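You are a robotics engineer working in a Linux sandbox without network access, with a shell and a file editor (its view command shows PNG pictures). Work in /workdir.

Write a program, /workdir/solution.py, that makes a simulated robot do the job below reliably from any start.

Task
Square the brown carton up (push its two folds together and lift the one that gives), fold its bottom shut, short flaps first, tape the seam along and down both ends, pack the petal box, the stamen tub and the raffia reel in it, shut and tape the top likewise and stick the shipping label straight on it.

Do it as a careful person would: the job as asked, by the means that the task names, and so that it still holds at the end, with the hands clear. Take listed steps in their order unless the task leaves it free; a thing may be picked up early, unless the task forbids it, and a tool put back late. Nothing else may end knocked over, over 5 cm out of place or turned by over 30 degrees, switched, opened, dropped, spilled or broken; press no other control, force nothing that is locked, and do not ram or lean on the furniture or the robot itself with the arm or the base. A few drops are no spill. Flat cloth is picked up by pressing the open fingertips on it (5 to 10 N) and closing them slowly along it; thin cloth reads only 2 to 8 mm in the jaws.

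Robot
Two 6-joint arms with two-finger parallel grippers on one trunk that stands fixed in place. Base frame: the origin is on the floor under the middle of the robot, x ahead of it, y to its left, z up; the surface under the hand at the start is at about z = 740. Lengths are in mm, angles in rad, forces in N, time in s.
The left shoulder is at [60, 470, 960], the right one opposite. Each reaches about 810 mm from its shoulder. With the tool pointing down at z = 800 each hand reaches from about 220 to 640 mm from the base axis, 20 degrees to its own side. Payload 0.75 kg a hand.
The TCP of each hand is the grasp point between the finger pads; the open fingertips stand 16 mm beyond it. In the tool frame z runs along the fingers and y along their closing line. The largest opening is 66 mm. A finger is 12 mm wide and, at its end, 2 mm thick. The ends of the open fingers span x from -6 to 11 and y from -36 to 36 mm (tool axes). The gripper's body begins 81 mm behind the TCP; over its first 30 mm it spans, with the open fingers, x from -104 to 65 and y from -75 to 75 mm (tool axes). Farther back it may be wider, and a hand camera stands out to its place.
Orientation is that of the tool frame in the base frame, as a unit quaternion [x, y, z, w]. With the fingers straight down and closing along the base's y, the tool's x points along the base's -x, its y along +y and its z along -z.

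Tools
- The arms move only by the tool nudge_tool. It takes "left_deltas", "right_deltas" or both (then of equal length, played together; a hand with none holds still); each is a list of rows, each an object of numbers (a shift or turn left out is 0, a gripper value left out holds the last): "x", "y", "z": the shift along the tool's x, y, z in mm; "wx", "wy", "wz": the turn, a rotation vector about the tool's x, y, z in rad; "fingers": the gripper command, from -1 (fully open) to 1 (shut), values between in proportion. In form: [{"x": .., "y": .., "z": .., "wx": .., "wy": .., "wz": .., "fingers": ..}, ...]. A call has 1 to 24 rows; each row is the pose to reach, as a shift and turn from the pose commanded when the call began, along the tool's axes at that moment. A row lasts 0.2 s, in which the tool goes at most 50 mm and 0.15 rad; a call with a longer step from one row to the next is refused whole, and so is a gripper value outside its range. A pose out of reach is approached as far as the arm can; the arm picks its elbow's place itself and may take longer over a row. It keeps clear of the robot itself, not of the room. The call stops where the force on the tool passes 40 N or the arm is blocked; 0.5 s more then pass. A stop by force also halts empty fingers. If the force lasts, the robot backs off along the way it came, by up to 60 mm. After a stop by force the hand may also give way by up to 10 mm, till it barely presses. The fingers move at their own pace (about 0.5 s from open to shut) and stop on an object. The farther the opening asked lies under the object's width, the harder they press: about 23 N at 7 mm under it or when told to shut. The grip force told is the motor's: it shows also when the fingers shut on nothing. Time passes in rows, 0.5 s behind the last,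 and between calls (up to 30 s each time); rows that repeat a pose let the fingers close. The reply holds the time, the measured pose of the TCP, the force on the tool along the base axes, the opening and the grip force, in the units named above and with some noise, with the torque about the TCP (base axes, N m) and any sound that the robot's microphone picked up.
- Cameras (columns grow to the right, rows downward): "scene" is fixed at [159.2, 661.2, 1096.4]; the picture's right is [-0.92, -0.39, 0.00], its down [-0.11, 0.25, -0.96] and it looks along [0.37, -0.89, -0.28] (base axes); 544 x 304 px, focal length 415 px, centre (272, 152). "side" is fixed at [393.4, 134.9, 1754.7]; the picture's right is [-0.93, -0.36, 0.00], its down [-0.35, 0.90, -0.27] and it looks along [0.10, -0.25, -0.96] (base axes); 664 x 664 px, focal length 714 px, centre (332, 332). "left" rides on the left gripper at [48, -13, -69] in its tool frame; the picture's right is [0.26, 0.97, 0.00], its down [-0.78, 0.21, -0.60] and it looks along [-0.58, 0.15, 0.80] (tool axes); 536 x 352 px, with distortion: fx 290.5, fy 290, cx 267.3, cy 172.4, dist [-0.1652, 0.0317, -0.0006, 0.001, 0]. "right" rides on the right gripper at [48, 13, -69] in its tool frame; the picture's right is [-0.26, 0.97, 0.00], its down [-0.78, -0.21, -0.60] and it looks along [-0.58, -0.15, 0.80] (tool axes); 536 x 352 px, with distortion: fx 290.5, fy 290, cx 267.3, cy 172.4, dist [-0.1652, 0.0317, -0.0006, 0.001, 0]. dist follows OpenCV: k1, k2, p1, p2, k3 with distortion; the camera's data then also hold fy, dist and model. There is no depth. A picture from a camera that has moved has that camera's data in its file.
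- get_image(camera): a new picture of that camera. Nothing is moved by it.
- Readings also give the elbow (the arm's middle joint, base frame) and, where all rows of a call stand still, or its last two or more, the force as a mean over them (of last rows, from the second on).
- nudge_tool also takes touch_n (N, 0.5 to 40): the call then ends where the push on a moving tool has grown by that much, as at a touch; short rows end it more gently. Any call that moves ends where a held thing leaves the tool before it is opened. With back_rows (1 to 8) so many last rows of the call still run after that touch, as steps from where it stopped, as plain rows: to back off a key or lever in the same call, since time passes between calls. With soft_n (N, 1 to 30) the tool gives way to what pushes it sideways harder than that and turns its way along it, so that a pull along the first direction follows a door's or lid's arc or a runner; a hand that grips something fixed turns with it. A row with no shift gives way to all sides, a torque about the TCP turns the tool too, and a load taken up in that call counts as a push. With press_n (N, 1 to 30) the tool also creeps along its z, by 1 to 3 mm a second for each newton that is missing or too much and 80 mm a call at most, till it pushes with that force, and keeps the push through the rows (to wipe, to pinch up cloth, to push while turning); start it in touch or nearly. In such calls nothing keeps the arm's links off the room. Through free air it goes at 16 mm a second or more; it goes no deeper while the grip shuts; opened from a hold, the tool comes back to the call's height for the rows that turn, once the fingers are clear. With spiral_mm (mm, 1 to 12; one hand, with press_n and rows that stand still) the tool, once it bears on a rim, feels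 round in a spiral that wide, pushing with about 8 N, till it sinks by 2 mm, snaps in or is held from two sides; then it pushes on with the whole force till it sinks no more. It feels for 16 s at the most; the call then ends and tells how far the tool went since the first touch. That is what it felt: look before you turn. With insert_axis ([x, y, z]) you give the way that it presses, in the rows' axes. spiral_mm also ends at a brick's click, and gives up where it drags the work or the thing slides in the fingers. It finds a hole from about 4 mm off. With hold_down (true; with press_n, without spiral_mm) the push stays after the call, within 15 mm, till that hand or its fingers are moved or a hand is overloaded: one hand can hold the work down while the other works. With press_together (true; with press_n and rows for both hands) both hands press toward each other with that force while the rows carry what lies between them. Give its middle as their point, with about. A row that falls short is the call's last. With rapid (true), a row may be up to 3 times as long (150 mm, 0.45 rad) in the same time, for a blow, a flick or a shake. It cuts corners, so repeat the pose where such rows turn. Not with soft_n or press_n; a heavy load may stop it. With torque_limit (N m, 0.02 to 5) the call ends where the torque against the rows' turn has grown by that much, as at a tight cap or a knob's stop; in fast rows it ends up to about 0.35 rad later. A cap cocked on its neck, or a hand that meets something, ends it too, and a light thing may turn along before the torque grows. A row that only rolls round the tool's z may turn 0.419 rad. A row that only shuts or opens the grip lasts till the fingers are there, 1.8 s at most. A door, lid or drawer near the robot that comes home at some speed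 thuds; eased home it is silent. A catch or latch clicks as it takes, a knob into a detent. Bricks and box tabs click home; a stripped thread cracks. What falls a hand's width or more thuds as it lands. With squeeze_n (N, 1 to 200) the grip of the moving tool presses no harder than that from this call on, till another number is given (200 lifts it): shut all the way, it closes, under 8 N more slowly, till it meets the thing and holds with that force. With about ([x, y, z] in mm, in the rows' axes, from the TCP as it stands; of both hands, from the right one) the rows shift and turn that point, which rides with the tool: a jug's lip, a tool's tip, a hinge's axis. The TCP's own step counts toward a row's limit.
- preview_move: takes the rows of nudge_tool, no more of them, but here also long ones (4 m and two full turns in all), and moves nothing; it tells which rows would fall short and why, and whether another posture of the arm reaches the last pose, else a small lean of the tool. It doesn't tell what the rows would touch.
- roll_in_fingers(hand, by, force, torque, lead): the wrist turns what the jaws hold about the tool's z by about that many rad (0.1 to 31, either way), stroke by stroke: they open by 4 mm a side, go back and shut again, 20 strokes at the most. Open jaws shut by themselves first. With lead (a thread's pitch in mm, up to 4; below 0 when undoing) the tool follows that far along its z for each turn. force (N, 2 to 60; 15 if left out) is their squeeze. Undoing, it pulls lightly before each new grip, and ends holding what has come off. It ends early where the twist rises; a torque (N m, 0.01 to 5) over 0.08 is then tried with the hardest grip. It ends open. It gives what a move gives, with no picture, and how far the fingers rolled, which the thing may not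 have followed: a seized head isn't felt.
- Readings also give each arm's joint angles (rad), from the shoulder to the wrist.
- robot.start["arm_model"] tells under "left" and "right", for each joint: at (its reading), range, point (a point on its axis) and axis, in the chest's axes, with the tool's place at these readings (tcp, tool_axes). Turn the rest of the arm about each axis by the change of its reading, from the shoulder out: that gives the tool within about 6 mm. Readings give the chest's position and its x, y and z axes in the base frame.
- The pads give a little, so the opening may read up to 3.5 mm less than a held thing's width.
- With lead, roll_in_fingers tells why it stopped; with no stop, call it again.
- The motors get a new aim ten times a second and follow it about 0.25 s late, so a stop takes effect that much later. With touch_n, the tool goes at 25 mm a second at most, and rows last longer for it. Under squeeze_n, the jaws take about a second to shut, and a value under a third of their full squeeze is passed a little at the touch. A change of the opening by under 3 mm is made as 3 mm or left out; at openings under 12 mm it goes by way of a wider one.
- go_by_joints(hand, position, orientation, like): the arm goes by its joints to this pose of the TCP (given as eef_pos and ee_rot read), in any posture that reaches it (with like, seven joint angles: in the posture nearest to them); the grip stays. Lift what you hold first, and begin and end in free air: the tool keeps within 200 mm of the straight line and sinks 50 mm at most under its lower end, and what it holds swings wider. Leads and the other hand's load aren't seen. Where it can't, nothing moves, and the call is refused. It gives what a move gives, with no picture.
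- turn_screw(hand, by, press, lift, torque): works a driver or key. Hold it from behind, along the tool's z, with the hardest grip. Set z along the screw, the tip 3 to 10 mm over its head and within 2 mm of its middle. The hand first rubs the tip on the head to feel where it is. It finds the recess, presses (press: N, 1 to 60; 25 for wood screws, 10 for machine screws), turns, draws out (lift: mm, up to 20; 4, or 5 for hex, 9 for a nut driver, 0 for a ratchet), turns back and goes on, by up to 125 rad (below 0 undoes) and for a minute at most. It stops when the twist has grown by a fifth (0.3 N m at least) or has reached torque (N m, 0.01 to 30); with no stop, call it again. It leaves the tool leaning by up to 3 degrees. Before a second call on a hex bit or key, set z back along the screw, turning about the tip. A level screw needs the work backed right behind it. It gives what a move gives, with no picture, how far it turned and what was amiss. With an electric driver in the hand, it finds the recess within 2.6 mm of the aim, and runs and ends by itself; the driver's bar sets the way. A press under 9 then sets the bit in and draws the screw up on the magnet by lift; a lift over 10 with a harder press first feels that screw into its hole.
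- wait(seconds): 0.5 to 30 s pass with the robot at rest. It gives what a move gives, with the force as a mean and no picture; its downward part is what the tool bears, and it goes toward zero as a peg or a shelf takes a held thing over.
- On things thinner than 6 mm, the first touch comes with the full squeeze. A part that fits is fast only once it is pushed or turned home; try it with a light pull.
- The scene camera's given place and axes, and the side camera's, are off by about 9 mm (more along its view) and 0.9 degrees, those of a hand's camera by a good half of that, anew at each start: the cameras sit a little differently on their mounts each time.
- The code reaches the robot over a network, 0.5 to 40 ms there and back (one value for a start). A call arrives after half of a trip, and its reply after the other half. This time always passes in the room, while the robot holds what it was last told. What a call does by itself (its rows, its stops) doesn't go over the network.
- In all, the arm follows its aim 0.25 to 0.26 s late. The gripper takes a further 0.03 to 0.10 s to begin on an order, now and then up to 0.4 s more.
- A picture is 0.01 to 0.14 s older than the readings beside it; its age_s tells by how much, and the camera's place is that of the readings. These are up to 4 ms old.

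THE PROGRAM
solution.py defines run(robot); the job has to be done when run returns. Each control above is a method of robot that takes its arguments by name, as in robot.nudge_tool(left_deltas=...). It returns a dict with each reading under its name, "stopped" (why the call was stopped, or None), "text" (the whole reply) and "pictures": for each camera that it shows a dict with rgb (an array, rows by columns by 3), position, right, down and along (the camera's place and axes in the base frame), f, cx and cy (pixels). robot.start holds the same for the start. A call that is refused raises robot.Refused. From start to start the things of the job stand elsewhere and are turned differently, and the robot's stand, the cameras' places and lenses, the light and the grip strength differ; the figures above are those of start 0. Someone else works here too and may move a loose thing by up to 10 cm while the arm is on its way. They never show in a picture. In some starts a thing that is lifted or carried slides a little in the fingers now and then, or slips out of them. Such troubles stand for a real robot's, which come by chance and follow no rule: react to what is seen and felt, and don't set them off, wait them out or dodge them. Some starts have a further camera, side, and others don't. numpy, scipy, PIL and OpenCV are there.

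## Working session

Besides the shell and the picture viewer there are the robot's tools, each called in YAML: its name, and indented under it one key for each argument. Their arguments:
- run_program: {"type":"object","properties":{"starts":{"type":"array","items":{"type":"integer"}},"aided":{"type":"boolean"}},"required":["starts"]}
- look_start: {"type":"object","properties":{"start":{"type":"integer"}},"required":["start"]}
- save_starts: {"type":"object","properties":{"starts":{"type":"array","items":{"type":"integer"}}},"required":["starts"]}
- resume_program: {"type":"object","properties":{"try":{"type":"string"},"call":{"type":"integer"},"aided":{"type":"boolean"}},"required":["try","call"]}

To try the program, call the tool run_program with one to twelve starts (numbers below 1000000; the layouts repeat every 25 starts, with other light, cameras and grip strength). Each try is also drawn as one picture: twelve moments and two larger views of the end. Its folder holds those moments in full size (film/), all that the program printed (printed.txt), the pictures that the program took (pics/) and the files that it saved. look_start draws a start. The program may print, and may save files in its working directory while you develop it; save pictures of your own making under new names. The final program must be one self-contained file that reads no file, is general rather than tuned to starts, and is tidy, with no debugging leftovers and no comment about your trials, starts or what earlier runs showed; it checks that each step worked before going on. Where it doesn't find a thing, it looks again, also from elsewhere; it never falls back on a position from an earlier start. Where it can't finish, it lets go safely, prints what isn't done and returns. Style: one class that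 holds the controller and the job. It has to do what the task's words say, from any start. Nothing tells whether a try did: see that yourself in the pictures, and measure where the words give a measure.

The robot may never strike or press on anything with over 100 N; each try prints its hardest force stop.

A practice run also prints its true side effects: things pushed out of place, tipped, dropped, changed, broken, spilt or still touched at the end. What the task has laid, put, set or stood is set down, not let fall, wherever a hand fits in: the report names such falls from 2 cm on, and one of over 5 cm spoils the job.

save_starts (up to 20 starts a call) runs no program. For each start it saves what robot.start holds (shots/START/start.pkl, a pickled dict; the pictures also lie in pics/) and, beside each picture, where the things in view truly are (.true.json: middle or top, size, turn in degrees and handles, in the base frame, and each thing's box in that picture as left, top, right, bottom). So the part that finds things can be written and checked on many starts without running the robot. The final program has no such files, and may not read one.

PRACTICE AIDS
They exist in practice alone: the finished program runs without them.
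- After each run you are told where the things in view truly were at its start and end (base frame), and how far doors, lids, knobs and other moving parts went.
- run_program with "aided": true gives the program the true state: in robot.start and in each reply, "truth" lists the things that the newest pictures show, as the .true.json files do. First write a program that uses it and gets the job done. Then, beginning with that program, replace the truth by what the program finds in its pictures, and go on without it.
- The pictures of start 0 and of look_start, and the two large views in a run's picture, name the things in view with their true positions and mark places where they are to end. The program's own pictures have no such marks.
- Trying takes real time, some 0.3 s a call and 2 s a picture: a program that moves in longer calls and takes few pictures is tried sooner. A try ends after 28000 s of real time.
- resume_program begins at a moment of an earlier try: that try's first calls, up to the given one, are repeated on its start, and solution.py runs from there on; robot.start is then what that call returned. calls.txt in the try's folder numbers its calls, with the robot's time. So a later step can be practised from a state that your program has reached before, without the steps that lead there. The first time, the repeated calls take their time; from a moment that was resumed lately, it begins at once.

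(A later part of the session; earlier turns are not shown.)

```bash
cd /workdir; cat dev/job/c_goods.py dev/job/c_square.py
```

```text
    # ------------------------------------------------------------ finding and moving the loose things

    def sight(self, name, views, radius):
        """Measures a thing in the views, within a radius of where it was last seen; tells whether it is there."""
        colour, solids, (length, _, _, height) = THINGS[name]
        last, label = self.things[name], self.things['label']

        def where(x, y):
            return (np.hypot(x - last[0], y - last[1]) < radius) & ((np.hypot(x - label[0], y - label[1]) > 50) | (name not in GOODS))

        yaws = range(-180, 180, 10) if name == 'tape gun' else range(-90, 90, 10) if length else [0]
        at, score = self.spot(views, colour, solids, height, yaws, where)
        log('  spot', name, at, round(score, 2))
        guesses = [at, np.r_[at[:2], last[2]]]
        at = self.measure(views, colour, lambda at: placed(solids, *at), guesses, (6, 6, 5)) if score > 0.4 else None
        if at is not None:
            self.things[name] = at
        return at is not None

    def look_at(self, hand, x, y, side=0.0, height=320.0):
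        target = vec(x, y, TABLE + 30)
        return self.look_from(hand, target + rz(heading(SHOULDER[hand] - target) + side) @ vec(110, 0, height), target)

    def scan(self, hand):
        """Views of the table on a hand's side of the carton."""
        x, y = self.middle
        return [self.look_at(hand, x + ahead, y + aside, 0, 400) for ahead, aside in SCANS[hand]]

    def find(self, hand, name):
        """Looks for a thing where it was last seen, then all over that side of the table."""
        for sides in ((-40, 40), (0, 80), (-80, 20)):
            solids = THINGS[name][1]
            x, y, _ = placed((solids.min((0, 1)) + solids.max((0, 1))) / 2, *self.things[name])
            if self.sight(name, [self.look_at(hand, x, y, side) for side in sides], 130):
                return
            self.sight(name, self.scan(hand), 500)
        raise RuntimeError(f'the {name} is not to be found')

    def fixtures(self):
        """Prisms round the tape gun and the label feeder."""
        return np.array([(*placed([x, y, 0], *self.things[name])[:2], self.things[name][2] + yaw, *size, TABLE + height)
                         for name, prisms in FIXTURES.items() for x, y, yaw, *size, height in prisms])

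    def box_prism(self):
        return *self.box[:3], END + 4, SIDE + 4, 0, self.rim + FLAP * cos(self.box[4:].min())

    def prisms(self, without=None):
        """What stands about, and last the table: rows of place, turn, half length, half width, rounding and top."""
        goods = [(*self.things[name], *THINGS[name][2][:3], TABLE + THINGS[name][2][3]) for name in self.loose if name != without]
        carton = [] if self.box is None else [self.box_prism()]
        return np.array([*goods, *carton, *self.fixtures(), *PLATFORM, (0, 0, 0, 999, 999, 0, TABLE - 10)])

    @staticmethod
    def room(balls, prisms):
        """The least distance between balls (place and radius) and upright prisms."""
        x, y, yaw, length, width, rounding, top = prisms.T
        dx, dy = balls[:, :1] - x, balls[:, 1:2] - y
        beyond = np.abs([dx * cos(yaw) + dy * sin(yaw), dy * cos(yaw) - dx * sin(yaw)]) - np.array([length, width])[:, None]
        return (np.hypot(np.maximum(np.hypot(*np.maximum(beyond, 0)) - rounding, 0), np.maximum(balls[:, 2:3] - top, 0)) - balls[:, 3:]).min()

    def arm_balls(self, hand, p, R, opening=66):
        """Balls that fill the hand and the near half of the forearm."""
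        q, balls = self.solve(hand, p, R, USUAL), HAND_BALLS.copy()
        balls[:, 1] -= np.sign(balls[:, 1]) * (balls[:, 2] > -70) * (66 - opening) / 2
        balls[:, :3] = p + balls[:, :3] @ R.T
        if q is None:
            return balls
        elbow, wrist = chain(hand, q)[2][2:4]
        return np.r_[balls, [(*(wrist + share * (elbow - wrist)), 33) for share in (0.12, 0.25, 0.38, 0.5)]]

    def grip_way(self, hand, name, at, azimuth, tilt):
        """From high up, by a place where the camera sees a thing between the fingers, to the grip on it."""
        p, R = vec(*at[:2], TABLE + GRIP_HEIGHT[name]), tool(azimuth, tilt)
        before = p - 95 * R[:, 2]
        return [(vec(*(before + 35 * unit(SHOULDER[hand] - before))[:2], self.clear_height), R), (before, R), (p, R)]

    def best_grip(self, hand, name, at, tilts):
        """How good (up to 1) the best grip on a thing at a place is for reach and room, and its azimuth and tilt."""
        prisms, best = self.prisms(name), (-np.inf, None, None)
        azimuths = at[2] + np.array([0, 180]) if THINGS[name][2][0] else heading(vec(*at[:2], 0) - SHOULDER[hand]) + np.arange(-120, 121, 20)
        for azimuth, tilt in itertools.product(sorted(azimuths, key=lambda a: abs(wrap(a - 40 * MIRROR[hand]))), tilts):
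            way = self.grip_way(hand, name, at, azimuth, tilt)
            places = [a[0] + share * (b[0] - a[0]) for a, b in zip(way, way[1:]) for share in (0.35, 0.7, 1)]
            worth = min(self.ease(hand, way, USUAL) / 0.3, 1)
            if worth > best[0]:
                worth = min(worth, self.room(np.concatenate([self.arm_balls(hand, p, way[0][1]) for p in places]), prisms) / 20)
            if worth > best[0]:
                best = worth, azimuth, tilt
            if best[0] >= 1:
                break
        return best

    def pick(self, hand, name, tilts):
        """Takes a thing after a last look at it and lifts it a little; returns the grip's azimuth and tilt, or None."""
        worth, azimuth, tilt = self.best_grip(hand, name, self.things[name], tilts)
        log(' pick', hand, name, self.things[name], round(worth, 2), azimuth, tilt)
        if worth < 0:
            return None
        planned = self.things[name]
        way = self.grip_way(hand, name, planned, azimuth, tilt)
        self.set_grip(hand, OPEN)
        self.travel(hand, *way[0])
        self.move(**{hand: way[1]})
        self.settle(2, **{hand: way[1]})
        if self.sight(name, [self.view(hand)], 40) and np.linalg.norm((self.things[name] - planned)[:2]) < 15:
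            azimuth += wrap(self.things[name][2] - azimuth, 180) * (THINGS[name][2][0] > 0)
            p, R = self.grip_way(hand, name, self.things[name], azimuth, tilt)[2]
            self.settle(1.5, **{hand: (p - 60 * R[:, 2], R)})
            self.move(**{hand: (p, R)}, step=12)
            self.set_grip(hand, SHUT)
            self.move(**{hand: (p + 25 * UP, R)}, step=10)
            self.probe()
            if self.holds(hand):
                return azimuth, tilt
        self.move(**{hand: [(None, None, OPEN)] * 3 + way[1::-1]})
        return None

    def set_down(self, hand, p, R):
        """Lowers what a hand holds to where it should rest and on till it does, and lets go."""
        self.settle(2, **{hand: (p + 14 * UP, R)})
        self.lower(hand, 28)
        self.set_grip(hand, OPEN)

    @staticmethod
    def body(name, at):
        """Balls that cover the ground under one of the goods."""
        length, width, rounding, _ = THINGS[name][2]
        return np.c_[placed([[share * (length - width), 0, 20] for share in (-1, 0, 1)], *at), np.full(3, 1.3 * width + rounding)]

    def free_places(self, name, near):
        """Places on the table, nearest first, where a thing would stand well clear of the rest."""
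        (x, y), length = self.middle, THINGS[name][2][0]
        places = itertools.product(np.arange(self.edge + 40, x + 60, 20), np.arange(-30, y + 520, 20), range(-90, 90, 30) if length else [0])
        for at in sorted(places, key=lambda at: np.hypot(*np.subtract(at[:2], near))):
            body = self.body(name, at)
            if (body[:, 0] - body[:, 3]).min() > self.edge + 10 and self.room(body, self.prisms(name)[:-1]) > 20:
                yield vec(*at)

    def plan_shift(self, name, near, worth):
        """How good the left hand's best way is to move a thing to a free place, the place, and the hand's tilt.

        `worth(place)` tells how well, up to 1, a place will do.
        """
        grips = [(min(self.best_grip('left', name, self.things[name], [tilt])[0], 0.8), tilt) for tilt in LEFT_TILTS]
        best = (0.0, None, None)
        for at in self.free_places(name, near):
            most = worth(at)
            for good, tilt in grips:
                if min(good, most) > best[0]:
                    good = min(good, most, self.best_grip('left', name, at, [tilt])[0])
                    best = (good, at, tilt) if good > best[0] else best
            if best[0] >= max(grips)[0]:
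                break
        return best

    def shift(self, name, at, tilt):
        """The left hand moves a thing to a place."""
        if self.pick('left', name, [tilt]) is None:
            return
        way = self.grip_way('left', name, at, self.best_grip('left', name, at, [tilt])[1], tilt)
        (start, axes), (p, R) = self.aim['left'], way[2]
        self.move(left=[(start + 70 * UP, axes), (p + 95 * UP, R), (p + 25 * UP, R)], step=25)
        if self.holds('left'):
            self.set_down('left', p, R)
            self.things[name] = at
            self.probe()
            self.move(left=way[1::-1])
        else:
            self.back_off('left', 0, OPEN, 130)

    def survey(self):
        """Finds the things on either side of the carton and settles where it will be worked on."""
        x, y = self.middle = self.lying[:2]
        self.work = vec(max(self.edge + 100, 410), -135)
        self.things = {'label': vec(x + 110, y + 290, 0), 'tape gun': vec(x + 110, y - 400, 0),
                       **{name: vec(x - 30, y + 300, 0) for name in GOODS}}
        for hand, names in (('right', ['tape gun']), ('left', ['label', *GOODS])):
            views = self.scan(hand)
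            for name in names:
                if not self.sight(name, views, 330):
                    self.find(hand, name)
            self.park(hand)
        self.flip_place = vec(self.work[0], np.clip(self.things['tape gun'][1] + 300, -200, -140))

    def leeway(self, name, at, lying):
        """How far one of the goods at a place is from the ground that the carton and the hands need."""
        x, y, yaw, _ = lying
        ground = np.array([(*placed([0, -WIDTH / 2, 0], x, y, yaw)[:2], yaw, HINGE[0] + FLAP, (LENGTH + WIDTH) / 2, 25, 999),
                           (*self.work, 0, 0, 0, 170, 999), (*self.standing_place(), 0, 0, 0, 165, 999),
                           (*self.flip_place + (-30, 150), 0, 45, 55, 0, 999)])
        prism = np.array([(*at, *THINGS[name][2][:3], TABLE + THINGS[name][2][3])])
        hand = np.concatenate([self.arm_balls('left', *self.folds(lying, 0, 2, 12, rise)['left'][:2], 0) for rise in (0, 30)])
        return min(self.room(self.body(name, at), ground), self.room(hand, prism) - 8)

    def clear_goods(self):
        """Moves aside those of the goods that are in the way."""
        lying = np.r_[self.squaring_place(), self.lying[2:]]
        for _ in range(6):
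            plans = [(*self.plan_shift(name, self.things[name][:2], lambda at: self.leeway(name, at, lying) / 15), name)
                     for name in GOODS if self.leeway(name, self.things[name], lying) < 0]
            good, at, tilt, name = max(plans, key=lambda plan: plan[0], default=(0, None, None, None))
            if good <= 0:
                break
            self.shift(name, at, tilt)
            self.find('left', name)
        self.park('left')

    def find_goods(self):
        self.park('right')
        for name in self.loose:
            self.find('left', name)

    # ------------------------------------------------------------ squaring the carton up

    def find_tube(self):
        """Measures the carton as it lies, flat or opened."""
        for _ in range(3):
            x, y, yaw, _ = self.lying
            middle, _ = lying_pose(x, y, yaw, 50)
            views = [self.look_from('left', vec(280, middle[1] / 2 + 190, 1130), middle),
                     self.look_from('right', vec(270, middle[1] - 80, 1200), middle)]
            guesses = [(x, y, yaw, corner) for corner in (2, 25, 50, 72)] + [(*self.spot_flat_carton(views), 2)]
            lying = self.measure(views, 'card', lying_solids, guesses, (30, 30, 10, 15))
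            if lying is not None:
                self.lying = lying
                return
            self.lying[:3] = guesses[-1][:3]
        raise RuntimeError('the carton is not to be found')

    def fold_room(self, place):
        """By how many mm the hands would reach the folds, clear of the gun and the feeder, if the carton lay at a place."""
        lying, fixtures = np.r_[place, self.lying[2:]], self.fixtures()
        away = place + rz(lying[2])[:2, 1] * LENGTH / 2 - SHOULDER['left'][:2]
        spare = min(FOLD_REACH - np.linalg.norm(away), place[0] - max(self.edge + 95, 375)) * 0.7
        if spare < -30:
            return spare
        poses = self.folds(lying, 0, 2, 12, 2)
        rim = placed([(x, y, 5) for x in (-135, 135) for y in np.linspace(-290, 120, 12)], *lying[:3])
        return min(spare, self.room(np.c_[rim, np.zeros(len(rim))], fixtures),
                   *(self.room(self.arm_balls(hand, *poses[hand][:2], 0), fixtures) - 3 * (hand == 'right') for hand in HANDS))

    def squaring_place(self):
        """Where the carton is best squared: where it lies, if that will do."""
        if self.fold_room(self.lying[:2]) >= 0:
            return self.lying[:2]
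        shifts = np.array(list(itertools.product(range(-120, 81, 10), range(-80, 141, 10))), float)
        return self.lying[:2] + max(shifts, key=lambda by: min(self.fold_room(self.lying[:2] + by), 12) - np.linalg.norm(by) / 25)

    def drag_carton(self, place):
        """The right hand's fingertips press on the flat carton and slide it to a place."""
        def at(xy, rise):
            return *by_tip(placed([0, -40, 2 * CARD + rise], *xy, self.lying[2]), tool(self.lying[2], 0)), OPEN

        start = self.lying[:2]
        self.travel('right', *at(start, 120)[:2])
        self.settle(2, right=at(start, 25))
        self.push['right'] = -10 * UP
        self.move(right=at(start, 0), step=6)
        self.push['right'] = np.r_[6 * unit(place - start), -10]
        self.move(right=at(place, 0), step=8)
        self.back_off('right', 0, None, 120)

    def fold_pose(self, hand, place, yaw, lean, across):
        """Shut fingers with the back of one finger's end at a place, leaning toward the carton and along its fold."""
        push, ahead = MIRROR[hand] * rz(yaw)[:, 1], rz(yaw)[:, 0]
        z = unit(push * np.tan(np.radians(lean)) + ahead * np.tan(np.radians(across)) - UP)
        R = frame(z, np.cross(rz(yaw)[:, 1], z))
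        return *by_tip(place + UP * 6 * abs(R[2, 0]) - 2 * push, R), SHUT

    def folds(self, lying, front, end, back=0.0, rise=0.0):
        """The poses that hold the folds while the long wall stands at `front` degrees and the short one at `end`."""
        x, y, yaw, _ = lying
        left = rz(yaw)[:, 1]
        fold = vec(x, y, TABLE) + left * LENGTH / 2
        across = next((a for a in range(0, 50, 5) if all(
            self.solve('left', *self.fold_pose('left', fold + UP * z - 15 * left, yaw, 30, a)[:2], USUAL, 0.1) is not None for z in (0, 190))), 50)
        opened = min((front + end - 2) / 70, 1.0)
        ramps = 30 + 8 * opened, 24 + 11 * opened
        heights = LENGTH * sin(front) + 2.7 - 6 * min(front / 20, 1), WIDTH * sin(end) + 3 - 7 * opened
        runs = 0, LENGTH * cos(front) + WIDTH * cos(end)
        return {hand: self.fold_pose(hand, fold - left * run - MIRROR[hand] * left * (CARD * sin(angle) + back) + UP * (height + rise),
                                     yaw, ramp, across * (hand == 'left'))
                for hand, ramp, height, run, angle in zip(HANDS, ramps, heights, runs, (front, end))}

    def squeeze(self, left, right, down=0.0):
        """Has the hands push the folds together; the left fingertips also bear down on the table."""
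        along = rz(self.lying[2])[:, 1]
        self.push = {'left': -left * along - down * UP, 'right': right * along}

    def break_open(self, rise):
        """Pushes the flat carton's folds together and lifts the right one; tells whether it gives."""
        force, spans = 0.0, []
        self.squeeze(0, 0, 6)
        self.move(**self.folds(self.lying, 0, 2, 2, rise))
        for end in (2, 2, 2, 2, 2, 4, 6, 8, 11, 14, 18, 22):
            felt = (self.force('left') - self.force('right')) @ rz(self.lying[2])[:, 1] / 2
            before, force = force, np.clip(force + min(0.7 * (26 - 1.4 * max(end - 11, 0) - felt), 8), 0, 35)
            self.squeeze(min(before, force), force, 6)
            self.move(**self.folds(self.lying, 0, end, 0, rise), step=5)
            spans.append(np.linalg.norm(np.subtract(*[p + 16 * R[:, 2] for p, R in map(self.pose, HANDS)])))
            if spans[-1] < LENGTH + WIDTH * cos(end) - 15:
                break
        log(np.array(spans))
        return len(spans) == 12 and spans[-1] < spans[4] - 3

    def open_out(self, rise):
        """Opens the carton well past square, as its creases spring back, and lets it down again."""
        self.both([self.folds(self.lying, 0, 2, 12, 40), self.folds(self.lying, 0, 2, 10, 15)], step=20)
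        self.settle(0.8, **self.folds(self.lying, 0, 2, 4, 2))
        if self.break_open(rise):
            for front, end, force in ((4, 24, 8), (12, 28, 5), (22, 34, 3), (30, 40, 2), (37, 48, 2), (43, 57, 2), (49, 63, 2), (54, 70, 2), (61, 78, 3)):
                self.squeeze(force, force)
                self.move(**self.folds(self.lying, front, end), step=12)
            self.probe()
            way = [(50, 68, -3, -3), (40, 58, -4, -5), (28, 56, -5, -6), (15, 65, -5, -6), (4, 73, -4, -4), (1, 74, 25)]
        else:
            self.move(**self.folds(self.lying, 0, 4), step=8)
            way = [(0, 2, 15, 2)]
        self.squeeze(0, 0)
        for station in way:
            self.move(**self.folds(self.lying, *station), step=12)
            self.probe()
        self.move(**self.folds(self.lying, *way[-1][:2], 50, 130))
        self.anchor(*HANDS)

    def square(self):
        for attempt, rise in enumerate((0, 0, 0, -1.5, 1.5, 0, -1.5, 1.5)):
            place = self.squaring_place()
            if np.linalg.norm(place - self.lying[:2]) > 1:
                self.drag_carton(place)
            else:
                for hand, pose in self.folds(self.lying, 0, 2, 12, 170).items():
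                    self.set_grip(hand, OPEN)
                    self.travel(hand, *pose[:2])
                if self.unmoved(HANDS, 'card', lying_solids, self.lying, (30, 30, 10, 1)) or attempt > 2:
                    self.open_out(rise)
            self.find_tube()
            if self.lying[3] > 40:
                return
        raise RuntimeError('the carton does not open')

    def probe(self):
        pass
```

```bash
cd /workdir; cat dev/job/d_stand.py dev/job/e_close.py
```

```text
    # ------------------------------------------------------------ standing the tube on its top flaps

    def standing_place(self):
        return max(self.edge + 70, 405), -145

    def ways_up(self):
        """Ways to take the tube by its upper bottom flap and swing it, bottom up, to where `self.box` is.

        Their last two poses lead on to the place where it will be shut.
        """
        x, y, yaw, corner = self.lying
        start = vec(x, y, TABLE + CARD) + rz(yaw) @ vec(-HINGE[0], -WIDTH * cos(corner), WIDTH * sin(corner) + CARD / 2)
        end, last = self.on_box(self.hinge('right'), DOWN)[0], vec(*self.work, self.rim) - SIDE * rz(SEAM)[:, 1]
        for first, slant, early in itertools.product((15, 25, 35, 45), (20, 10, 30, 0, -8, -15, -22), (0, 0.25)):
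            in_flap = frame([cos(slant), sin(slant), 0], [sin(slant), -cos(slant), 0])

            def held(hinge, facing, pitch):
                turn = rz(facing) @ ry(pitch)
                return hinge + turn @ vec(-50, 0, 0), turn @ in_flap

            p, R = held(start, yaw, 0)[0], held(start, yaw, first)[1]
            before = p - 68 * held(start, yaw, 0.6 * first)[1][:, 2]
            swing = [held(start + moved * (end - start) + rise * UP, yaw + turned * (TURNED - 90 - yaw), pitch)
                     for moved, rise, turned, pitch in ((0.1 + early, 110, early / 2, 42), (0.3 + early, 110, 0.2 + early, 58),
                                                        (0.7 + early, 80, 0.6 + early, 75), (1, 45, 1, 91), (1, 30, 1, 91))]
            if self.room(self.arm_balls('right', before, R), PLATFORM) > 8:
                yield [(before + 120 * UP, R), (before, R, OPEN), (p, R), (p + 2.4 * first * UP, R), *swing,
                       held((end + last) / 2 + 22 * UP, (TURNED + SEAM) / 2 - 90, 91), held(last + 22 * UP, SEAM - 90, 91)]

    def take_tube(self):
        """The right hand pinches the lying tube's upper flap; returns the rest of its way."""
        for attempt in range(4):
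            way, posture = self.easiest('right', self.ways_up())
            self.park('left')
            self.set_grip('right', OPEN)
            self.travel('right', *way[0], posture)
            if self.unmoved(['right'], 'card', lying_solids, self.lying, (30, 30, 10, 3)) or attempt:
                self.settle(2, right=way[1])
                self.move(right=way[2], step=12)
                (p, R), rise = way[2], way[3][0] - way[2][0]
                slack = 50 * np.tan(np.arcsin(-R[2, 2]))
                self.set_grip('right', jaws(CARD + slack + 4))
                self.move(right=[(p + share * rise, R, jaws(CARD + (1 - share) * slack)) for share in (0.15, 0.4)], step=5)
                self.set_grip('right', SHUT)
                if self.holds('right', 1):
                    return way[3:-2]
                self.move(right=[(None, None, OPEN)] * 3 + [way[1], way[0]], step=20)
            self.find_tube()
        raise RuntimeError('the carton\'s flap is not to be had')

    def stand_up(self):
        """Stands the tube bottom up; the right hand keeps hold of its flap."""
        self.rim = TABLE + FLAP + 2 * HINGE[0]
        self.box = vec(*self.standing_place(), TURNED, 74, 0, 0, 0, 0)
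        self.move(right=self.take_tube(), step=18, turn=5)
        self.anchor('right')
        self.probe()
        if not (self.holds('right', 1) and self.lower('right', 40)):
            raise RuntimeError('the carton does not stand')
        self.probe()

    def lower(self, hand, most, stride=4.0):
        """Lowers a hand till what it holds rests on something; tells whether it does."""
        p, R = self.aim[hand]
        lags = []
        for depth in np.arange(stride, most + stride, stride):
            self.move(**{hand: (p - depth * UP, R)})
            lags.append(self.pose(hand)[0][2] - self.aim[hand][0][2])
            if lags[-1] > min(lags) + 3.5:
                break
        log('  lags', np.array(lags))
        self.move(**{hand: (self.aim[hand][0] + (lags[-1] - min(lags) - 1) * UP, R)})
        self.anchor(hand)
        return lags[-1] > min(lags) + 3.5

    def box_solids(self, box):
        """The standing carton; `box` holds its place, turn and corner, and the flaps to the right, far, left and near."""
        below = np.full(4, 0.0 if self.rim > TABLE + FLAP + HINGE[0] else 90.0)
        return vec(*box[:2], self.rim - HINGE[0]) + carton_plates(box[3], np.r_[box[4:], below]) @ rz(box[2]).T

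    def find_box(self, *hands):
        """Measures the standing carton and its upper flaps."""
        middle = vec(*self.box[:2], self.rim - 30)
        views = [self.look_from(hand, middle + place, middle) for hand in hands for place in BOX_VIEWS[hand]]
        box = self.measure(views, 'card', self.box_solids, self.box, np.r_[25, 25, 8, 10, np.where(self.box[4:] > 85, 0.5, 12)])
        if box is None:
            raise RuntimeError('the carton is not to be found')
        self.box = box

    def note_pinch(self, hand):
        """Works out from the measured carton where a hand holds its long flap."""
        p, R = self.aim[hand]
        origin, turn, _ = self.on_box(self.hinge(hand), rx(-MIRROR[hand] * self.box[LONG_FLAP[hand]]))
        self.pinch[hand] = (p - origin) @ turn, turn.T @ R
        log('  pinch', self.pinch[hand][0], np.degrees(rotvec(self.pinch[hand][1] @ DOWN.T)))

    def carry_box(self, hand, x, y, yaw, lift):
        """Carries or slides the carton by the long flap that a hand holds."""
        start, way = self.box[:3].copy(), []
        for share in np.linspace(0, 1, 7):
            self.box[:3] = start + share * (vec(x, y, yaw) - start)
            p, R, _ = self.flap_pinch(hand, self.box[LONG_FLAP[hand]])
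            way.append((p + lift * UP, R))
        self.move(**{hand: way}, step=15, turn=5)
        self.anchor(hand)
        if lift:
            self.lower(hand, 30)

    # ------------------------------------------------------------ folding an end shut

    def on_box(self, place, R, grip=None):
        """A waypoint given in the carton's frame: from the middle of its rim, x along the seam."""
        turn = rz(self.box[2])
        return vec(*self.box[:2], self.rim) + turn @ place, turn @ R, grip

    def bear(self, hand, force):
        """Has the hand's next moves exert a force, given in the carton's frame."""
        self.push[hand] = rz(self.box[2]) @ force

    def hinge(self, hand):
        """The middle of the hinge of the long flap on a hand's side."""
        return -MIRROR[hand] * vec(WIDTH * cos(self.box[3]), WIDTH * sin(self.box[3]) + CARD, 0) / 2

    def square_frame(self, hand):
        """Sets the carton's frame to where it will be once it has come square behind the wall that a hand holds."""
        before = self.hinge(hand)
        self.box[3] = 90
        self.box[:2] += (rz(self.box[2]) @ (before - self.hinge(hand)))[:2]

    def flap_pinch(self, hand, angle, back=0.0, grip=None):
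        """The pose that holds the long flap on a hand's side while it is folded in by an angle."""
        turn, (place, R) = rx(-MIRROR[hand] * angle), self.pinch[hand]
        return self.on_box(self.hinge(hand) + turn @ (place - back * R[:, 2]), turn @ R, grip)

    def take_flap(self, hand, along, height, R):
        """Pinches the long flap on a hand's side."""
        for _ in range(3):
            self.find_box(hand)
            self.pinch[hand] = vec(along, 0, height), R
            angle = self.box[LONG_FLAP[hand]]
            p, axes, _ = self.flap_pinch(hand, angle, 65)
            self.hover(hand, p, axes, self.rim + 190)
            self.settle(2, **{hand: (p, axes, jaws(44))})
            self.move(**{hand: self.flap_pinch(hand, angle)}, step=12)
            self.set_grip(hand, SHUT)
            if self.holds(hand, 1):
                return
            self.back_off(hand, 65, jaws(44), 90)
        raise RuntimeError('a long flap is not to be had')

    def on_short_flap(self, end, angle, across, R, gap=3.0):
        """Shut fingers on the far (1) or near (-1) short flap; they follow its arc and then go straight down.

        Returns the waypoint and the force that it takes.
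        """
        inward, radius = vec(-end * cos(angle), 0, -sin(angle)), min(68, 58 / max(sin(angle), 0.1))
        place = vec(end * (END - radius * sin(angle)), across, radius * cos(angle) - CARD) - (gap + CARD / 2) * inward
        return self.on_box(*by_tip(place, R), SHUT), (1 + max(angle, 0) / 25) * inward

    def press_short_flap(self, hand, end, last, stance):
        """Folds a short flap in with a fingertip; `stance(angle)` tells where across it and with what axes.

        The other hand holds its long flap aside till the short one is past, and then against it, which squares the carton.
        """
        start, other = self.box[SHORT_FLAP[end]], OTHER[hand]

        def guide(angle):
            self.box[LONG_FLAP[other]] = np.interp(angle, (20, 40), (-5, 3))
            return {other: self.flap_pinch(other, self.box[LONG_FLAP[other]])}

        self.move(**guide(start), step=6)
        (p, R, _), _ = self.on_short_flap(end, start, *stance(start), 30)
        self.hover(hand, p, R, self.rim + 170)
        self.settle(2, **{hand: (p, R, SHUT)})
        for angle in np.linspace(last, start + 8, int((last - start) / 15) + 1)[::-1]:
            waypoint, force = self.on_short_flap(end, angle, *stance(angle))
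            self.bear(hand, force)
            self.move(**{hand: waypoint}, **guide(angle), step=8)
            self.probe()

    def crease(self, end, across, R):
        """The left hand folds a short flap well in, so that it stays half down."""
        self.press_short_flap('left', end, 102, lambda angle: (across, R))
        self.push['left'] = np.zeros(3)
        way = [self.on_short_flap(end, angle, across, R, gap)[0] for angle, gap in ((75, 3), (50, 3), (35, 15))]
        p, R, _ = way[-1]
        self.move(left=way + [(p - 70 * R[:, 2] + 70 * UP, R)], step=20)
        self.anchor('left')
        self.box[SHORT_FLAP[end]] = 48

    def hold_far_flap(self):
        """The right hand draws the far short flap over and keeps it down."""
        def stance(angle):
            share = np.clip((angle - 10) / 50, 0, 1)
            return 18 * share - 30, tool(90, 30 - 25 * share)

        self.press_short_flap('right', 1, 96, stance)

    def astride(self, y, z, roll, finger, opening=66.0, x=-74.0):
        """The left hand astride its long flap from the near end, by its inner (-1) or outer (1) fingertip."""
        R = tool(-5, 63, roll)
        place = vec(x, y, z) + (finger + 1) / 2 * opening * R[0, 1] * vec(1, 0, 0)
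        return self.on_box(*by_tip(place, R, finger * (opening / 2 + 1)), jaws(opening))

    def on_long_flap(self, side, along, angle, R, gap=3.0):
        """Shut fingers on the outer face of the left (1) or right (-1) long flap."""
        place = vec(along, side * SIDE, 0) + rx(side * angle) @ vec(0, side * (CARD / 2 + gap), 68 - angle / 10)
        return self.on_box(*by_tip(place, R), SHUT)

    def press_long_flap(self, side, along, R, *stations):
        """The right hand folds a long flap in, through stations of angle and force."""
        for angle, force in stations:
            self.bear('right', -force * vec(0, side * cos(angle), sin(angle)))
            self.move(right=self.on_long_flap(side, along, angle, R), step=8)
            self.probe()

    def lean_left_flap(self):
        """The left hand's inner finger keeps the near flap down while the outer one leans the long flap over it."""
        self.set_grip('left', OPEN)
        for y, z, roll, opening, x, force in ((40, 56, 0, 66, -74, 0), (36, 25, 0, 66, -80, 3), (30, 1, 0, 66, -90, 8),
                                              (26, -3, 35, 66, -92, 13), (24, -4, 62, 66, -92, 16), (24, -4, 72, 56, -92, 16),
                                              (24, -4, 76, 45, -92, 16), (24, -4, 78, 34, -92, 16), (24, -4, 78, 23, -92, 15)):
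            self.bear('left', -force * UP)
            self.move(left=self.astride(y, z, roll, -1, opening, x), step=8, turn=5)
        self.probe()

    def flatten_left_flap(self):
        """The right hand takes the leaning flap over and presses it flat; the left one then holds it and its wall."""
        p, R = self.aim['right']
        self.push['right'] = np.zeros(3)
        self.move(right=(p + 65 * UP, R), step=15)
        self.settle(2, right=self.on_long_flap(1, 30, 68, R, 22))
        self.press_long_flap(1, 30, R, (68, 4))
        self.push['left'] = np.zeros(3)
        self.move(left=[self.astride(24, 4, 78, -1, 32, -92), self.astride(24, 14, 78, -1, 32, -132)], step=8)
        self.probe()
        self.press_long_flap(1, 30, R, (80, 7), (90, 14))
        self.move(left=[self.astride(30, 45, 70, -1, 50, -125), self.astride(42, 45, -20, -1, 66, -80)], step=20)
        self.settle(2, left=self.astride(42, 14, -20, -1))
        self.move(left=self.astride(32, 13, -20, -1), step=6)
        self.probe()
        self.bear('left', -16 * UP)
        self.move(left=self.astride(32, 6, -20, -1), step=4)
        self.probe()
        self.back_off('right', 0, None, 150)

    def fold_right_flap(self):
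        """The right hand pushes its long flap over, against the left hand's outer finger behind the other wall."""
        R = tool(90, 40)
        p, axes, _ = self.on_long_flap(-1, -42, self.box[LONG_FLAP['right']], R, 25)
        self.move(right=(p + (self.rim + 150 - p[2]) * UP, axes))
        self.settle(2, right=(p, axes))
        self.press_long_flap(-1, -42, R, (15, 2), (40, 3), (65, 6), (82, 9), (90, 13))

    def span_seam(self):
        """The left hand opens across the seam and holds both long flaps down."""
        self.bear('left', -14 * UP)
        self.move(left=[self.astride(28, 6, 4, -1, opening) for opening in (66, 55, 44, 33, 22, 11, 0, 0)]
                  + [self.astride(30, 6, -8, 1, opening) for opening in (0, 11, 22, 33, 44, 56, 56)], turn=5)
        self.probe()
        self.bear('left', -24 * UP)
        self.move(left=self.astride(29, 6, 0, 1, 56), turn=4)
        self.back_off('right', 0, None, 150)
        self.box[4:] = 90

    def prepare_bottom(self):
        """Creases the short flap at the blunt corner, which keeps the tube square from then on."""
        self.find_box('left')
        self.note_pinch('right')
        self.square_frame('right')
        self.crease(1, -66, tool(230, 58))
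        self.box[3] = 80
        self.find_box('left')
        self.note_pinch('right')
        self.probe()
        self.carry_box('right', *self.work, SEAM, 22)
        self.find_box('left')
        self.note_pinch('right')
        self.probe()

    def prepare_top(self):
        """Slides the packed carton back to where both hands can work on it."""
        self.take_flap('right', 10, 58, tool(0, 15))
        self.carry_box('right', *self.work, SEAM, 0)
        self.find_box('left')
        self.note_pinch('right')
        self.probe()

    def fold_shut(self):
        """Folds the short flaps and then the long ones; the left hand ends holding the seam down."""
        self.square_frame('right')
        self.crease(-1, -58, tool(-35, 48))
        self.take_flap('left', -88, 62, tool(0, 62))
        self.box[LONG_FLAP['right']] = -3
        self.back_off('right', 70, jaws(30), 60)
        self.square_frame('left')
        self.hold_far_flap()
        self.lean_left_flap()
        self.flatten_left_flap()
        self.fold_right_flap()
        self.span_seam()
        self.probe()
```

```bash
cd /workdir; cat dev/job/f_tape.py dev/job/g_flip.py dev/job/h_pack.py dev/job/i_label.py dev/job/j_job.py
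```

```text
    # ------------------------------------------------------------ taping

    def gun_grip(self, pitch=0.0, rise=0.0):
        """The right hand's pose at the handle of the gun where it lies."""
        return placed(GUN_GRIP + rise * UP, *self.gun), rz(self.gun[2]) @ ry(pitch) @ GUN_IN_HAND.T

    @staticmethod
    def held_gun(points, hold):
        """Points of the gun from the TCP, in the gun's nominal axes; `hold` tells how far it has slid and pivoted."""
        return (points - GUN_GRIP) @ ry(hold[3]).T + hold[:3]

    def roller_at(self, x, z, lean, y=0.0):
        """The right hand's pose that has the roller at a place on the carton, the handle leaning toward its near end.

        The gun is canted a little, which keeps the handle's end resting on the hand.
        """
        axes = rx(10) @ frame([0, -1, 0], [sin(lean), 0, -cos(lean)])
        return self.on_box(vec(x, y, z) - axes @ self.held_gun(ROLLER, self.hold), axes @ GUN_IN_HAND.T)

    def carry_way(self):
        """The way of the gun from its place on the table to over the carton."""
        def hanging(place, share, pitch):
            return place, rz(self.gun[2] + share * (self.box[2] - 90 - self.gun[2])) @ ry(pitch) @ GUN_IN_HAND.T

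        return [self.gun_grip(24, 90), self.gun_grip(38, 190), hanging(vec(440, -490, 1010), 0.45, 50),
                hanging(vec(460, -450, self.rim + 160), 0.9, 68), self.roller_at(100, 45, 12, -130)]

    def take_gun(self):
        """The right hand takes the gun by its handle and brings it over the carton."""
        for attempt in range(3):
            self.find('right', 'tape gun')
            self.gun = self.things['tape gun']
            p, R = self.gun_grip(22)
            self.travel('right', p + 110 * UP, R)
            if self.unmoved(['right'], 'warm', lambda at: placed(GUN, *at), self.gun, (10, 10, 5)):
                break
        if self.gun_home is None or (self.gun_at_home and np.linalg.norm(self.gun - self.gun_home) > 25):
            self.gun_home = self.gun
        self.settle(1.5, right=(p + 45 * UP, R, OPEN))
        self.move(right=(p, R), step=15)
        self.set_grip('right', SHUT)
        self.hold, self.gun_at_home = vec(13, 0, 0, 0), False
        if self.holds('right'):
            self.push['right'] = GUN_WEIGHT * UP
            self.move(right=self.carry_way(), step=30)
        if not self.holds('right'):
            raise RuntimeError('the tape gun is not in the fingers')

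    def sight_gun(self):
        """Measures with the left camera how the gun has settled in the jaws."""
        p, R = self.pose('right')
        hold = self.measure([self.view('left')], 'vivid', lambda at: p + self.held_gun(GUN, at) @ (R @ GUN_IN_HAND).T, self.hold, (6, 3, 4, 3))
        self.hold = self.hold if hold is None else hold

    def roll_to(self, x, z, lean, step, y=2.0):
        """Moves the roller along the seam, making up for how far the arm trails to one side; tells whether tape ran."""
        trail = (self.aim['right'][0] - self.pose('right')[0]) @ rz(self.box[2])[:, 1]
        self.move(right=self.roller_at(x, z, lean, y + np.clip(trail, -8, 8)), step=step)
        return self.heard('rip')

    def tape_seam(self):
        """Rolls the tape on from the middle of the seam to its far end; tells whether it was heard to run all the way.

        Where it falls silent, the roller goes back and bears down harder or a little to one side.
        """
        top, taped = CARD / 2 + ROLLER_RADIUS + 2, -45
        self.settle(2, right=self.roller_at(-12, top + 14, 12))
        self.sight_gun()
        self.gprobe()
        for depth, y in ((0, 2), (3, 2), (6, 2), (6, 9), (6, -5), (9, 2), (9, 9), (9, -5), (12, 2)):
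            self.settle(2, right=self.roller_at(max(taped, -12), top + 8, 12, y))
            self.push['right'] = (GUN_WEIGHT - 9) * UP
            for x in range(max(taped, -12), 121, 11):
                if self.roll_to(x, top - depth, 12, 6, y):
                    taped = x
                elif x - taped >= 33:
                    break
                if x in (-12, 32, 98):
                    self.sight_gun()
            self.gprobe()
            log(' taped', depth, y, taped)
            self.push['right'] = GUN_WEIGHT * UP
            if taped >= 98:
                return True
            self.move(right=self.roller_at(x, top + 10, 12, y), step=8)
        return False

    def tape_wall(self):
        """Hooks the roller over the far end and draws it against the wall, harder and harder as the gun gives way.

        Returns on how many of the three stretches the tape was heard to run.
        """
        wall, depth, runs = END + CARD / 2 + ROLLER_RADIUS, 17, 0
        self.move(right=self.roller_at(wall + 8, 22, 18), step=12)
        self.settle(2, right=self.roller_at(wall + 8, -6, 18, 2))
        widest = self.opening('right') + 3.5
        for z, lean in ((-6, 18), (-25, 12), (-44, 5)):
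            for _ in range(5):
                depth += 8 * (self.opening('right') < widest)
                if self.roll_to(wall - depth, z, lean, 10):
                    runs += 1
                    break
            self.gprobe()
        self.move(right=[self.roller_at(wall + 5, -40, 8), self.roller_at(wall + 5, 45, 12, -40)], step=15)
        log(' wall', runs, depth)
        return runs

    def return_gun(self):
        self.gun = self.gun_home - self.hold[0] * rz(self.gun_home[2])[:, 0]
        way = self.carry_way()
        nearest = np.argmin([np.linalg.norm(p - self.aim['right'][0]) for p, *_ in way])
        self.move(right=way[nearest::-1], step=30)
        self.push['right'] = np.zeros(3)
        self.move(right=self.gun_grip(22, 2), step=12)
        self.back_off('right', 0, OPEN, 120)
        self.gun_at_home = True

    def tape_half(self):
        """Tapes from the middle of the seam down its far end, with a fresh grip on the gun if one pass won't do."""
        seam, wall = False, 0
        for attempt in range(4):
            try:
                self.take_gun()
                if seam:
                    self.settle(2, right=self.roller_at(90, 30, 12))
                    self.sight_gun()
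                seam = seam or self.tape_seam()
                wall = max(wall, self.tape_wall())
                self.return_gun()
            except RuntimeError as why:
                log('MISHAP', why, [f.name for f in traceback.extract_tb(why.__traceback__)[1:]])
                self.gprobe()
                self.let_go('right')
            if seam and self.gun_at_home and wall >= 3 - min(attempt, 1):
                return
        raise RuntimeError('the tape does not stick')

    def stroke(self, normal, turn, place):
        """The way of shut fingertips that clamp two opposite walls and slide the carton round.

        The left one's wall faces `normal` at first. Each station holds both hands' poses and the way that wall faces.
        """
        half = (END if abs(wrap(normal - self.box[2], 180)) < 45 else SIDE) + CARD / 2
        shares = np.linspace(0, 1, 3 + int(abs(turn) / 20))
        for share, gap, z in [(0, 30, 80), (0, 26, 20), (0, 20, -25), *[(share, 3, -25) for share in shares], (1, 22, -25), (1, 30, 80)]:
            facing, middle = normal + share * turn, vec(*(self.box[:2] + share * (place - self.box[:2])), self.rim + z)
            axes = {'left': tool(-50 - facing / 4, np.interp(facing, (50, 85), (54, 46))), 'right': tool(50 + facing / 4, 42)}
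            out = rz(facing)[:, 0]
            yield {hand: (*by_tip(middle - MIRROR[hand] * (half + gap) * out, axes[hand]), SHUT) for hand in HANDS}, out

    def shove(self, stroke):
        way = [poses for poses, _ in stroke]
        for hand in HANDS:
            self.travel(hand, *way[0][hand][:2])
        self.move(**way[1])
        self.settle(3, **way[2])
        for poses, out in stroke[3:-2]:
            self.push = {hand: MIRROR[hand] * 10 * out for hand in HANDS}
            self.move(**poses, step=12)
        self.probe()
        self.push = {hand: np.zeros(3) for hand in HANDS}
        self.both(way[-2:], step=15)
        self.anchor(*HANDS)
        self.park('left')

    def place_box(self, place, yaw):
        """Brings the shut carton to a place and a heading, by strokes as long as the arms can follow."""
        for _ in range(9):
            turn = yaw - self.box[2]
            if abs(turn) < 5 and np.linalg.norm(place - self.box[:2]) < 15:
                return
            choices = [(normal, np.clip(normal + share * turn, 46, 162) - normal) for share in np.linspace(1, 0, 19)
                       for normal in 40 + (self.box[2] - 40) % 90 + vec(0, 90) if normal < 165]
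            for normal, by in sorted(choices, key=lambda choice: abs(turn - choice[1])):
                stroke = list(self.stroke(normal, by, place))
                if all(self.ease(hand, [poses[hand] for poses, _ in stroke], USUAL) > 0.08 for hand in HANDS):
                    break
            else:
                raise RuntimeError('the carton is out of reach')
            log(' stroke', round(normal), round(by))
            try:
                self.shove(stroke)
                self.box[:3] = *place, self.box[2] + by
            except RuntimeError as why:
                log('MISHAP', why, [f.name for f in traceback.extract_tb(why.__traceback__)[1:]])
                self.let_go(*HANDS)
            self.find_box('right')
        raise RuntimeError('the carton does not stay where it is slid')

    def hold_seam(self):
        """The left hand presses on the near end of the seam."""
        p, R, grip = self.astride(29, 6, 0, 1, 56)
        self.travel('left', p + 80 * UP, R)
        self.settle(2, left=(p + 20 * UP, R, grip))
        self.bear('left', -24 * UP)
        self.move(left=(p, R), step=8)

    def tape(self):
        """Tapes the seam from its middle and down the far end, turns the carton round and does the other half."""
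        self.find_box('right')
        self.tape_half()
        self.back_off('left', 30, None, 90)
        self.box[2] -= 180
        self.place_box(self.work, SEAM)
        self.hold_seam()
        self.tape_half()
        self.back_off('left', 30, None, 90)
        self.park('left')
        self.find_box('right')

    # ------------------------------------------------------------ turning the carton over

    def clamp(self, x, height, roll, tilt, gap):
        """Both hands' open fingertips on the long walls, rolled about the line between them."""
        half = SIDE + CARD / 2 + gap + 6 * cos(tilt)
        return {hand: self.on_box(*by_tip(vec(x, -MIRROR[hand] * half, TABLE + height - self.rim), ry(roll) @ tool(90 * MIRROR[hand], tilt)), jaws(50))
                for hand in HANDS}

    def quarter_turn(self, start, lifted, end):
        """Lifts the carton between the pads' ends, which grip only while level, rolls it a quarter and sets it down."""
        self.settle(1.5, **self.clamp(*start, 90, 90, 7))
        self.move(**self.clamp(*start, 90, 90, 0), step=4)
        for hand in HANDS:
            self.bear(hand, vec(0, 15 * MIRROR[hand], 0))
        self.move(**self.clamp(*start, 90, 90, -1))
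        self.both([self.clamp(*lifted, roll, 90, -1) for roll in (90, 60, 30, 0)] + [self.clamp(end[0], end[1] + 15, 0, 84, -1)], step=12, turn=6)
        self.probe()
        self.move(**self.clamp(*end, 0, 84, -1), step=4)
        self.probe()
        self.push = {hand: np.zeros(3) for hand in HANDS}
        self.move(**self.clamp(*end, 0, 84, 12), step=8)
        self.anchor(*HANDS)

    def turn_over(self):
        """Turns the carton onto its end wall and from there onto its bottom, midway between the goods and the gun."""
        self.place_box(self.flip_place, 4)
        for hand, pose in self.clamp(0, 290, 90, 90, 50).items():
            self.travel(hand, *pose[:2], vec(0, 0, 1, 2, 1, -1))
        self.move(**self.clamp(0, 160, 90, 90, 25))
        self.quarter_turn((0, 145), (-10, 215), (-35, 123))
        self.both([self.clamp(-20, 160, 0, 90, 16), self.clamp(0, 160, 90, 90, 16)])
        self.quarter_turn((0, 156), (-20, 200), (-32, 78))
        self.both([self.clamp(-32, 130, 0, 70, 30), self.clamp(-32, 270, 0, 50, 60)], step=20)
        self.anchor(*HANDS)
        self.rim = TABLE + 2 * HINGE[0] + CARD / 2
        self.box[3:] = 180 - self.box[3], 0, 0, 0, 0

    # ------------------------------------------------------------ packing

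    def slot_way(self, name, tilt):
        """The right hand's way down to a thing's place in the carton, with the gripper's body midway between the flaps."""
        along, across, azimuth, _ = SLOTS[name]
        p, R, _ = self.on_box(vec(along, across, TABLE + 2 * CARD + GRIP_HEIGHT[name] - self.rim), tool(azimuth, tilt))
        return [(p + rise * UP, R) for rise in (self.clear_height - p[2], 190, 25, 0)]

    def stow(self, name):
        """The right hand sets a thing into the carton."""
        grip = self.pick('right', name, SLOTS[name][3])
        if grip is None:
            return
        high, before, _ = self.grip_way('right', name, self.things[name], *grip)
        self.move(right=[(before[0] + 25 * UP, before[1]), high], step=25)
        way = self.slot_way(name, grip[1])
        if self.holds('right'):
            self.travel('right', *way[0])
            self.settle(1.5, right=way[1])
        if not self.holds('right'):
            raise RuntimeError(f'the {name} slipped out of the fingers')
        self.move(right=way[2], step=15)
        self.probe()
        self.loose.remove(name)
        self.set_down('right', *way[3])
        self.probe()
        self.move(right=way[2::-1], step=20)
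        self.anchor('right')

    def plan_packing(self):
        """The next of the goods, and the left hand's plan to bring it if the right one can't get at any."""
        def worth(name, at):
            return self.best_grip('right', name, at, SLOTS[name][3])[0]

        direct = max((worth(name, self.things[name]), name) for name in self.loose)
        if direct[0] > 0.55:
            return direct[1], None
        near = self.box[:2] + (0, 190)
        good, name, *plan = max((plan[0], name, *plan[1:]) for name in self.loose
                                for plan in [self.plan_shift(name, near, lambda at: worth(name, at) if at[1] < 170 else 0)])
        if max(good, direct[0]) <= 0:
            raise RuntimeError('the goods are out of reach')
        return (name, plan) if good > direct[0] + 0.15 or direct[0] <= 0 else (direct[1], None)

    def pack_next(self):
        self.find_goods()
        name, plan = self.plan_packing()
        if plan:
            self.shift(name, *plan)
        else:
            self.park('left')
            self.find_box('right')
            self.stow(name)

    def pack(self):
        for _ in range(14):
            self.persist(self.pack_next)
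            if not self.loose:
                return
        raise RuntimeError('the goods could not be packed')

    # ------------------------------------------------------------ labelling

    @staticmethod
    def label_grip(end, yaw, pitch, slant, roll):
        """The left hand's pose with the label's free end, at a place, between fingers that point down by `pitch`."""
        R = tool(yaw + slant, 90 - pitch, roll)
        return by_tip(end + 21 * rz(yaw)[:, 0], R)

    def label_ways(self, *grip):
        """The left hand's ways to the label and out of the feeder with it, and down onto the carton."""
        x, y, yaw = self.things['label']

        def at_feeder(back, rise):
            return self.label_grip(vec(x, y, TABLE + 74 + rise) - (57 + back) * rz(yaw)[:, 0], yaw, 15, *grip)

        def on_carton(back, rise):
            return self.label_grip(self.on_box(LABEL_PLACE + (-57 - back, 0, rise), DOWN)[0], self.box[2], 22, *grip)

        return ([at_feeder(*station) for station in ((45, 150), (45, 0), (0, 0), (25, 6), (45, 22), (55, 150))],
                [on_carton(*station) for station in ((-20, 115), (-20, 72), (-20, 56), (-12, 42), (-5, 28), (-1, 15), (0, 6), (26, 9), (45, 30), (60, 120))])

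    def best_label_grip(self):
        """The fingers' slant and roll on the label that leave the arm most reach and room."""
        def worth(grip):
            take, lay = self.label_ways(*grip)
            room = self.room(np.concatenate([self.arm_balls('left', *pose) for pose in take[1:5]])[4:], np.array([self.box_prism(), *PLATFORM]))
            return min(self.ease('left', take + lay, USUAL) / 0.25, room / 20, 1) - abs(grip[0]) / 200

        return max(itertools.product((0, -15, 15, -30), (90, -90)), key=worth)

    def dab(self, x, y):
        """The right hand's shut fingertips press on a spot of the label and stay there."""
        def at(rise):
            return self.on_box(*by_tip(LABEL_PLACE + (x, y, rise), tool(120, 20)), SHUT)

        self.push['right'] = np.zeros(3)
        p, R = self.aim['right']
        if p[2] > self.rim + 80:
            self.travel('right', *at(110)[:2])
        else:
            self.move(right=(p + 22 * UP, R))
        self.settle(3, right=at(18))
        self.bear('right', -8 * UP)
        self.move(right=at(1), step=6)

    def label(self):
        """The left hand lays the label on a long flap, along the seam, and the right one presses it down."""
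        self.park('right')
        self.find('left', 'label')
        grip = self.best_label_grip()
        log(' label grip', grip)
        take, lay = self.label_ways(*grip)
        self.travel('left', *take[0])
        self.move(left=(*take[1], jaws(34)))
        self.settle(1.5, left=take[1])
        self.move(left=take[2], step=10)
        self.set_grip('left', SHUT)
        self.move(left=take[3:], step=12)
        self.move(left=lay[0], step=25)
        self.settle(1, left=lay[1])
        self.move(left=lay[2:7], step=6)
        self.dab(30, 0)
        self.set_grip('left', jaws(8))
        self.move(left=lay[7:9], step=6)
        self.move(left=lay[9])
        self.anchor('left')
        self.park('left')
        for x, y in ((0, 0), (-38, 0), (-42, 24), (0, 24), (42, 24), (42, -24), (0, -24), (-42, -24)):
            self.dab(x, y)
        self.back_off('right', 0, None, 130)
        self.park('right')
        self.check_label()

    def check_label(self):
        """Makes sure that the label lies on the carton's top, in line with its edges."""
        middle, solids = self.on_box(LABEL_PLACE, DOWN)[0], THINGS['label'][1] - 75 * UP
        views = [self.look_from('left', middle + place, middle) for place in (vec(-90, 90, 240), vec(-20, 170, 220))]
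        self.park('left')
        at = self.measure(views, 'white', lambda at: middle[2] * UP + vec(*at[:2], 0) + solids @ rz(at[2]).T,
                          np.r_[middle[:2], self.box[2]], (15, 15, 8))
        log(' label', None if at is None else at - np.r_[middle[:2], self.box[2]])
        if at is None or abs(at[2] - self.box[2]) > 8:
            raise RuntimeError('the label does not lie straight on the carton')

    # ------------------------------------------------------------ the job

    def steps(self):
        """The job's steps, each with its parts."""
        def again(step, look=None):
            return functools.partial(self.persist, step, look)

        return [('find the things', [again(self.calibrate), again(self.survey), again(self.clear_goods, self.find_goods)]),
                ('square the carton up', [again(self.square, self.find_tube)]),
                ('fold its bottom shut', [again(self.stand_up, self.find_tube), self.prepare_bottom, self.fold_shut]),
                ('tape its bottom', [self.tape]),
                ('pack the goods', [self.turn_over, self.pack]),
                ('fold its top shut', [again(self.prepare_top), self.fold_shut]),
                ('tape its top', [self.tape]),
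                ('stick the label on', [again(self.label)])]

    def do_job(self):
        steps = self.steps()
        try:
            while steps:
                for part in steps[0][1]:
                    part()
                steps.pop(0)
        except RuntimeError as why:
            self.let_go(*HANDS)
            print(f'Stopped because {why}. Not done: {", ".join(name for name, _ in steps)}.')
```

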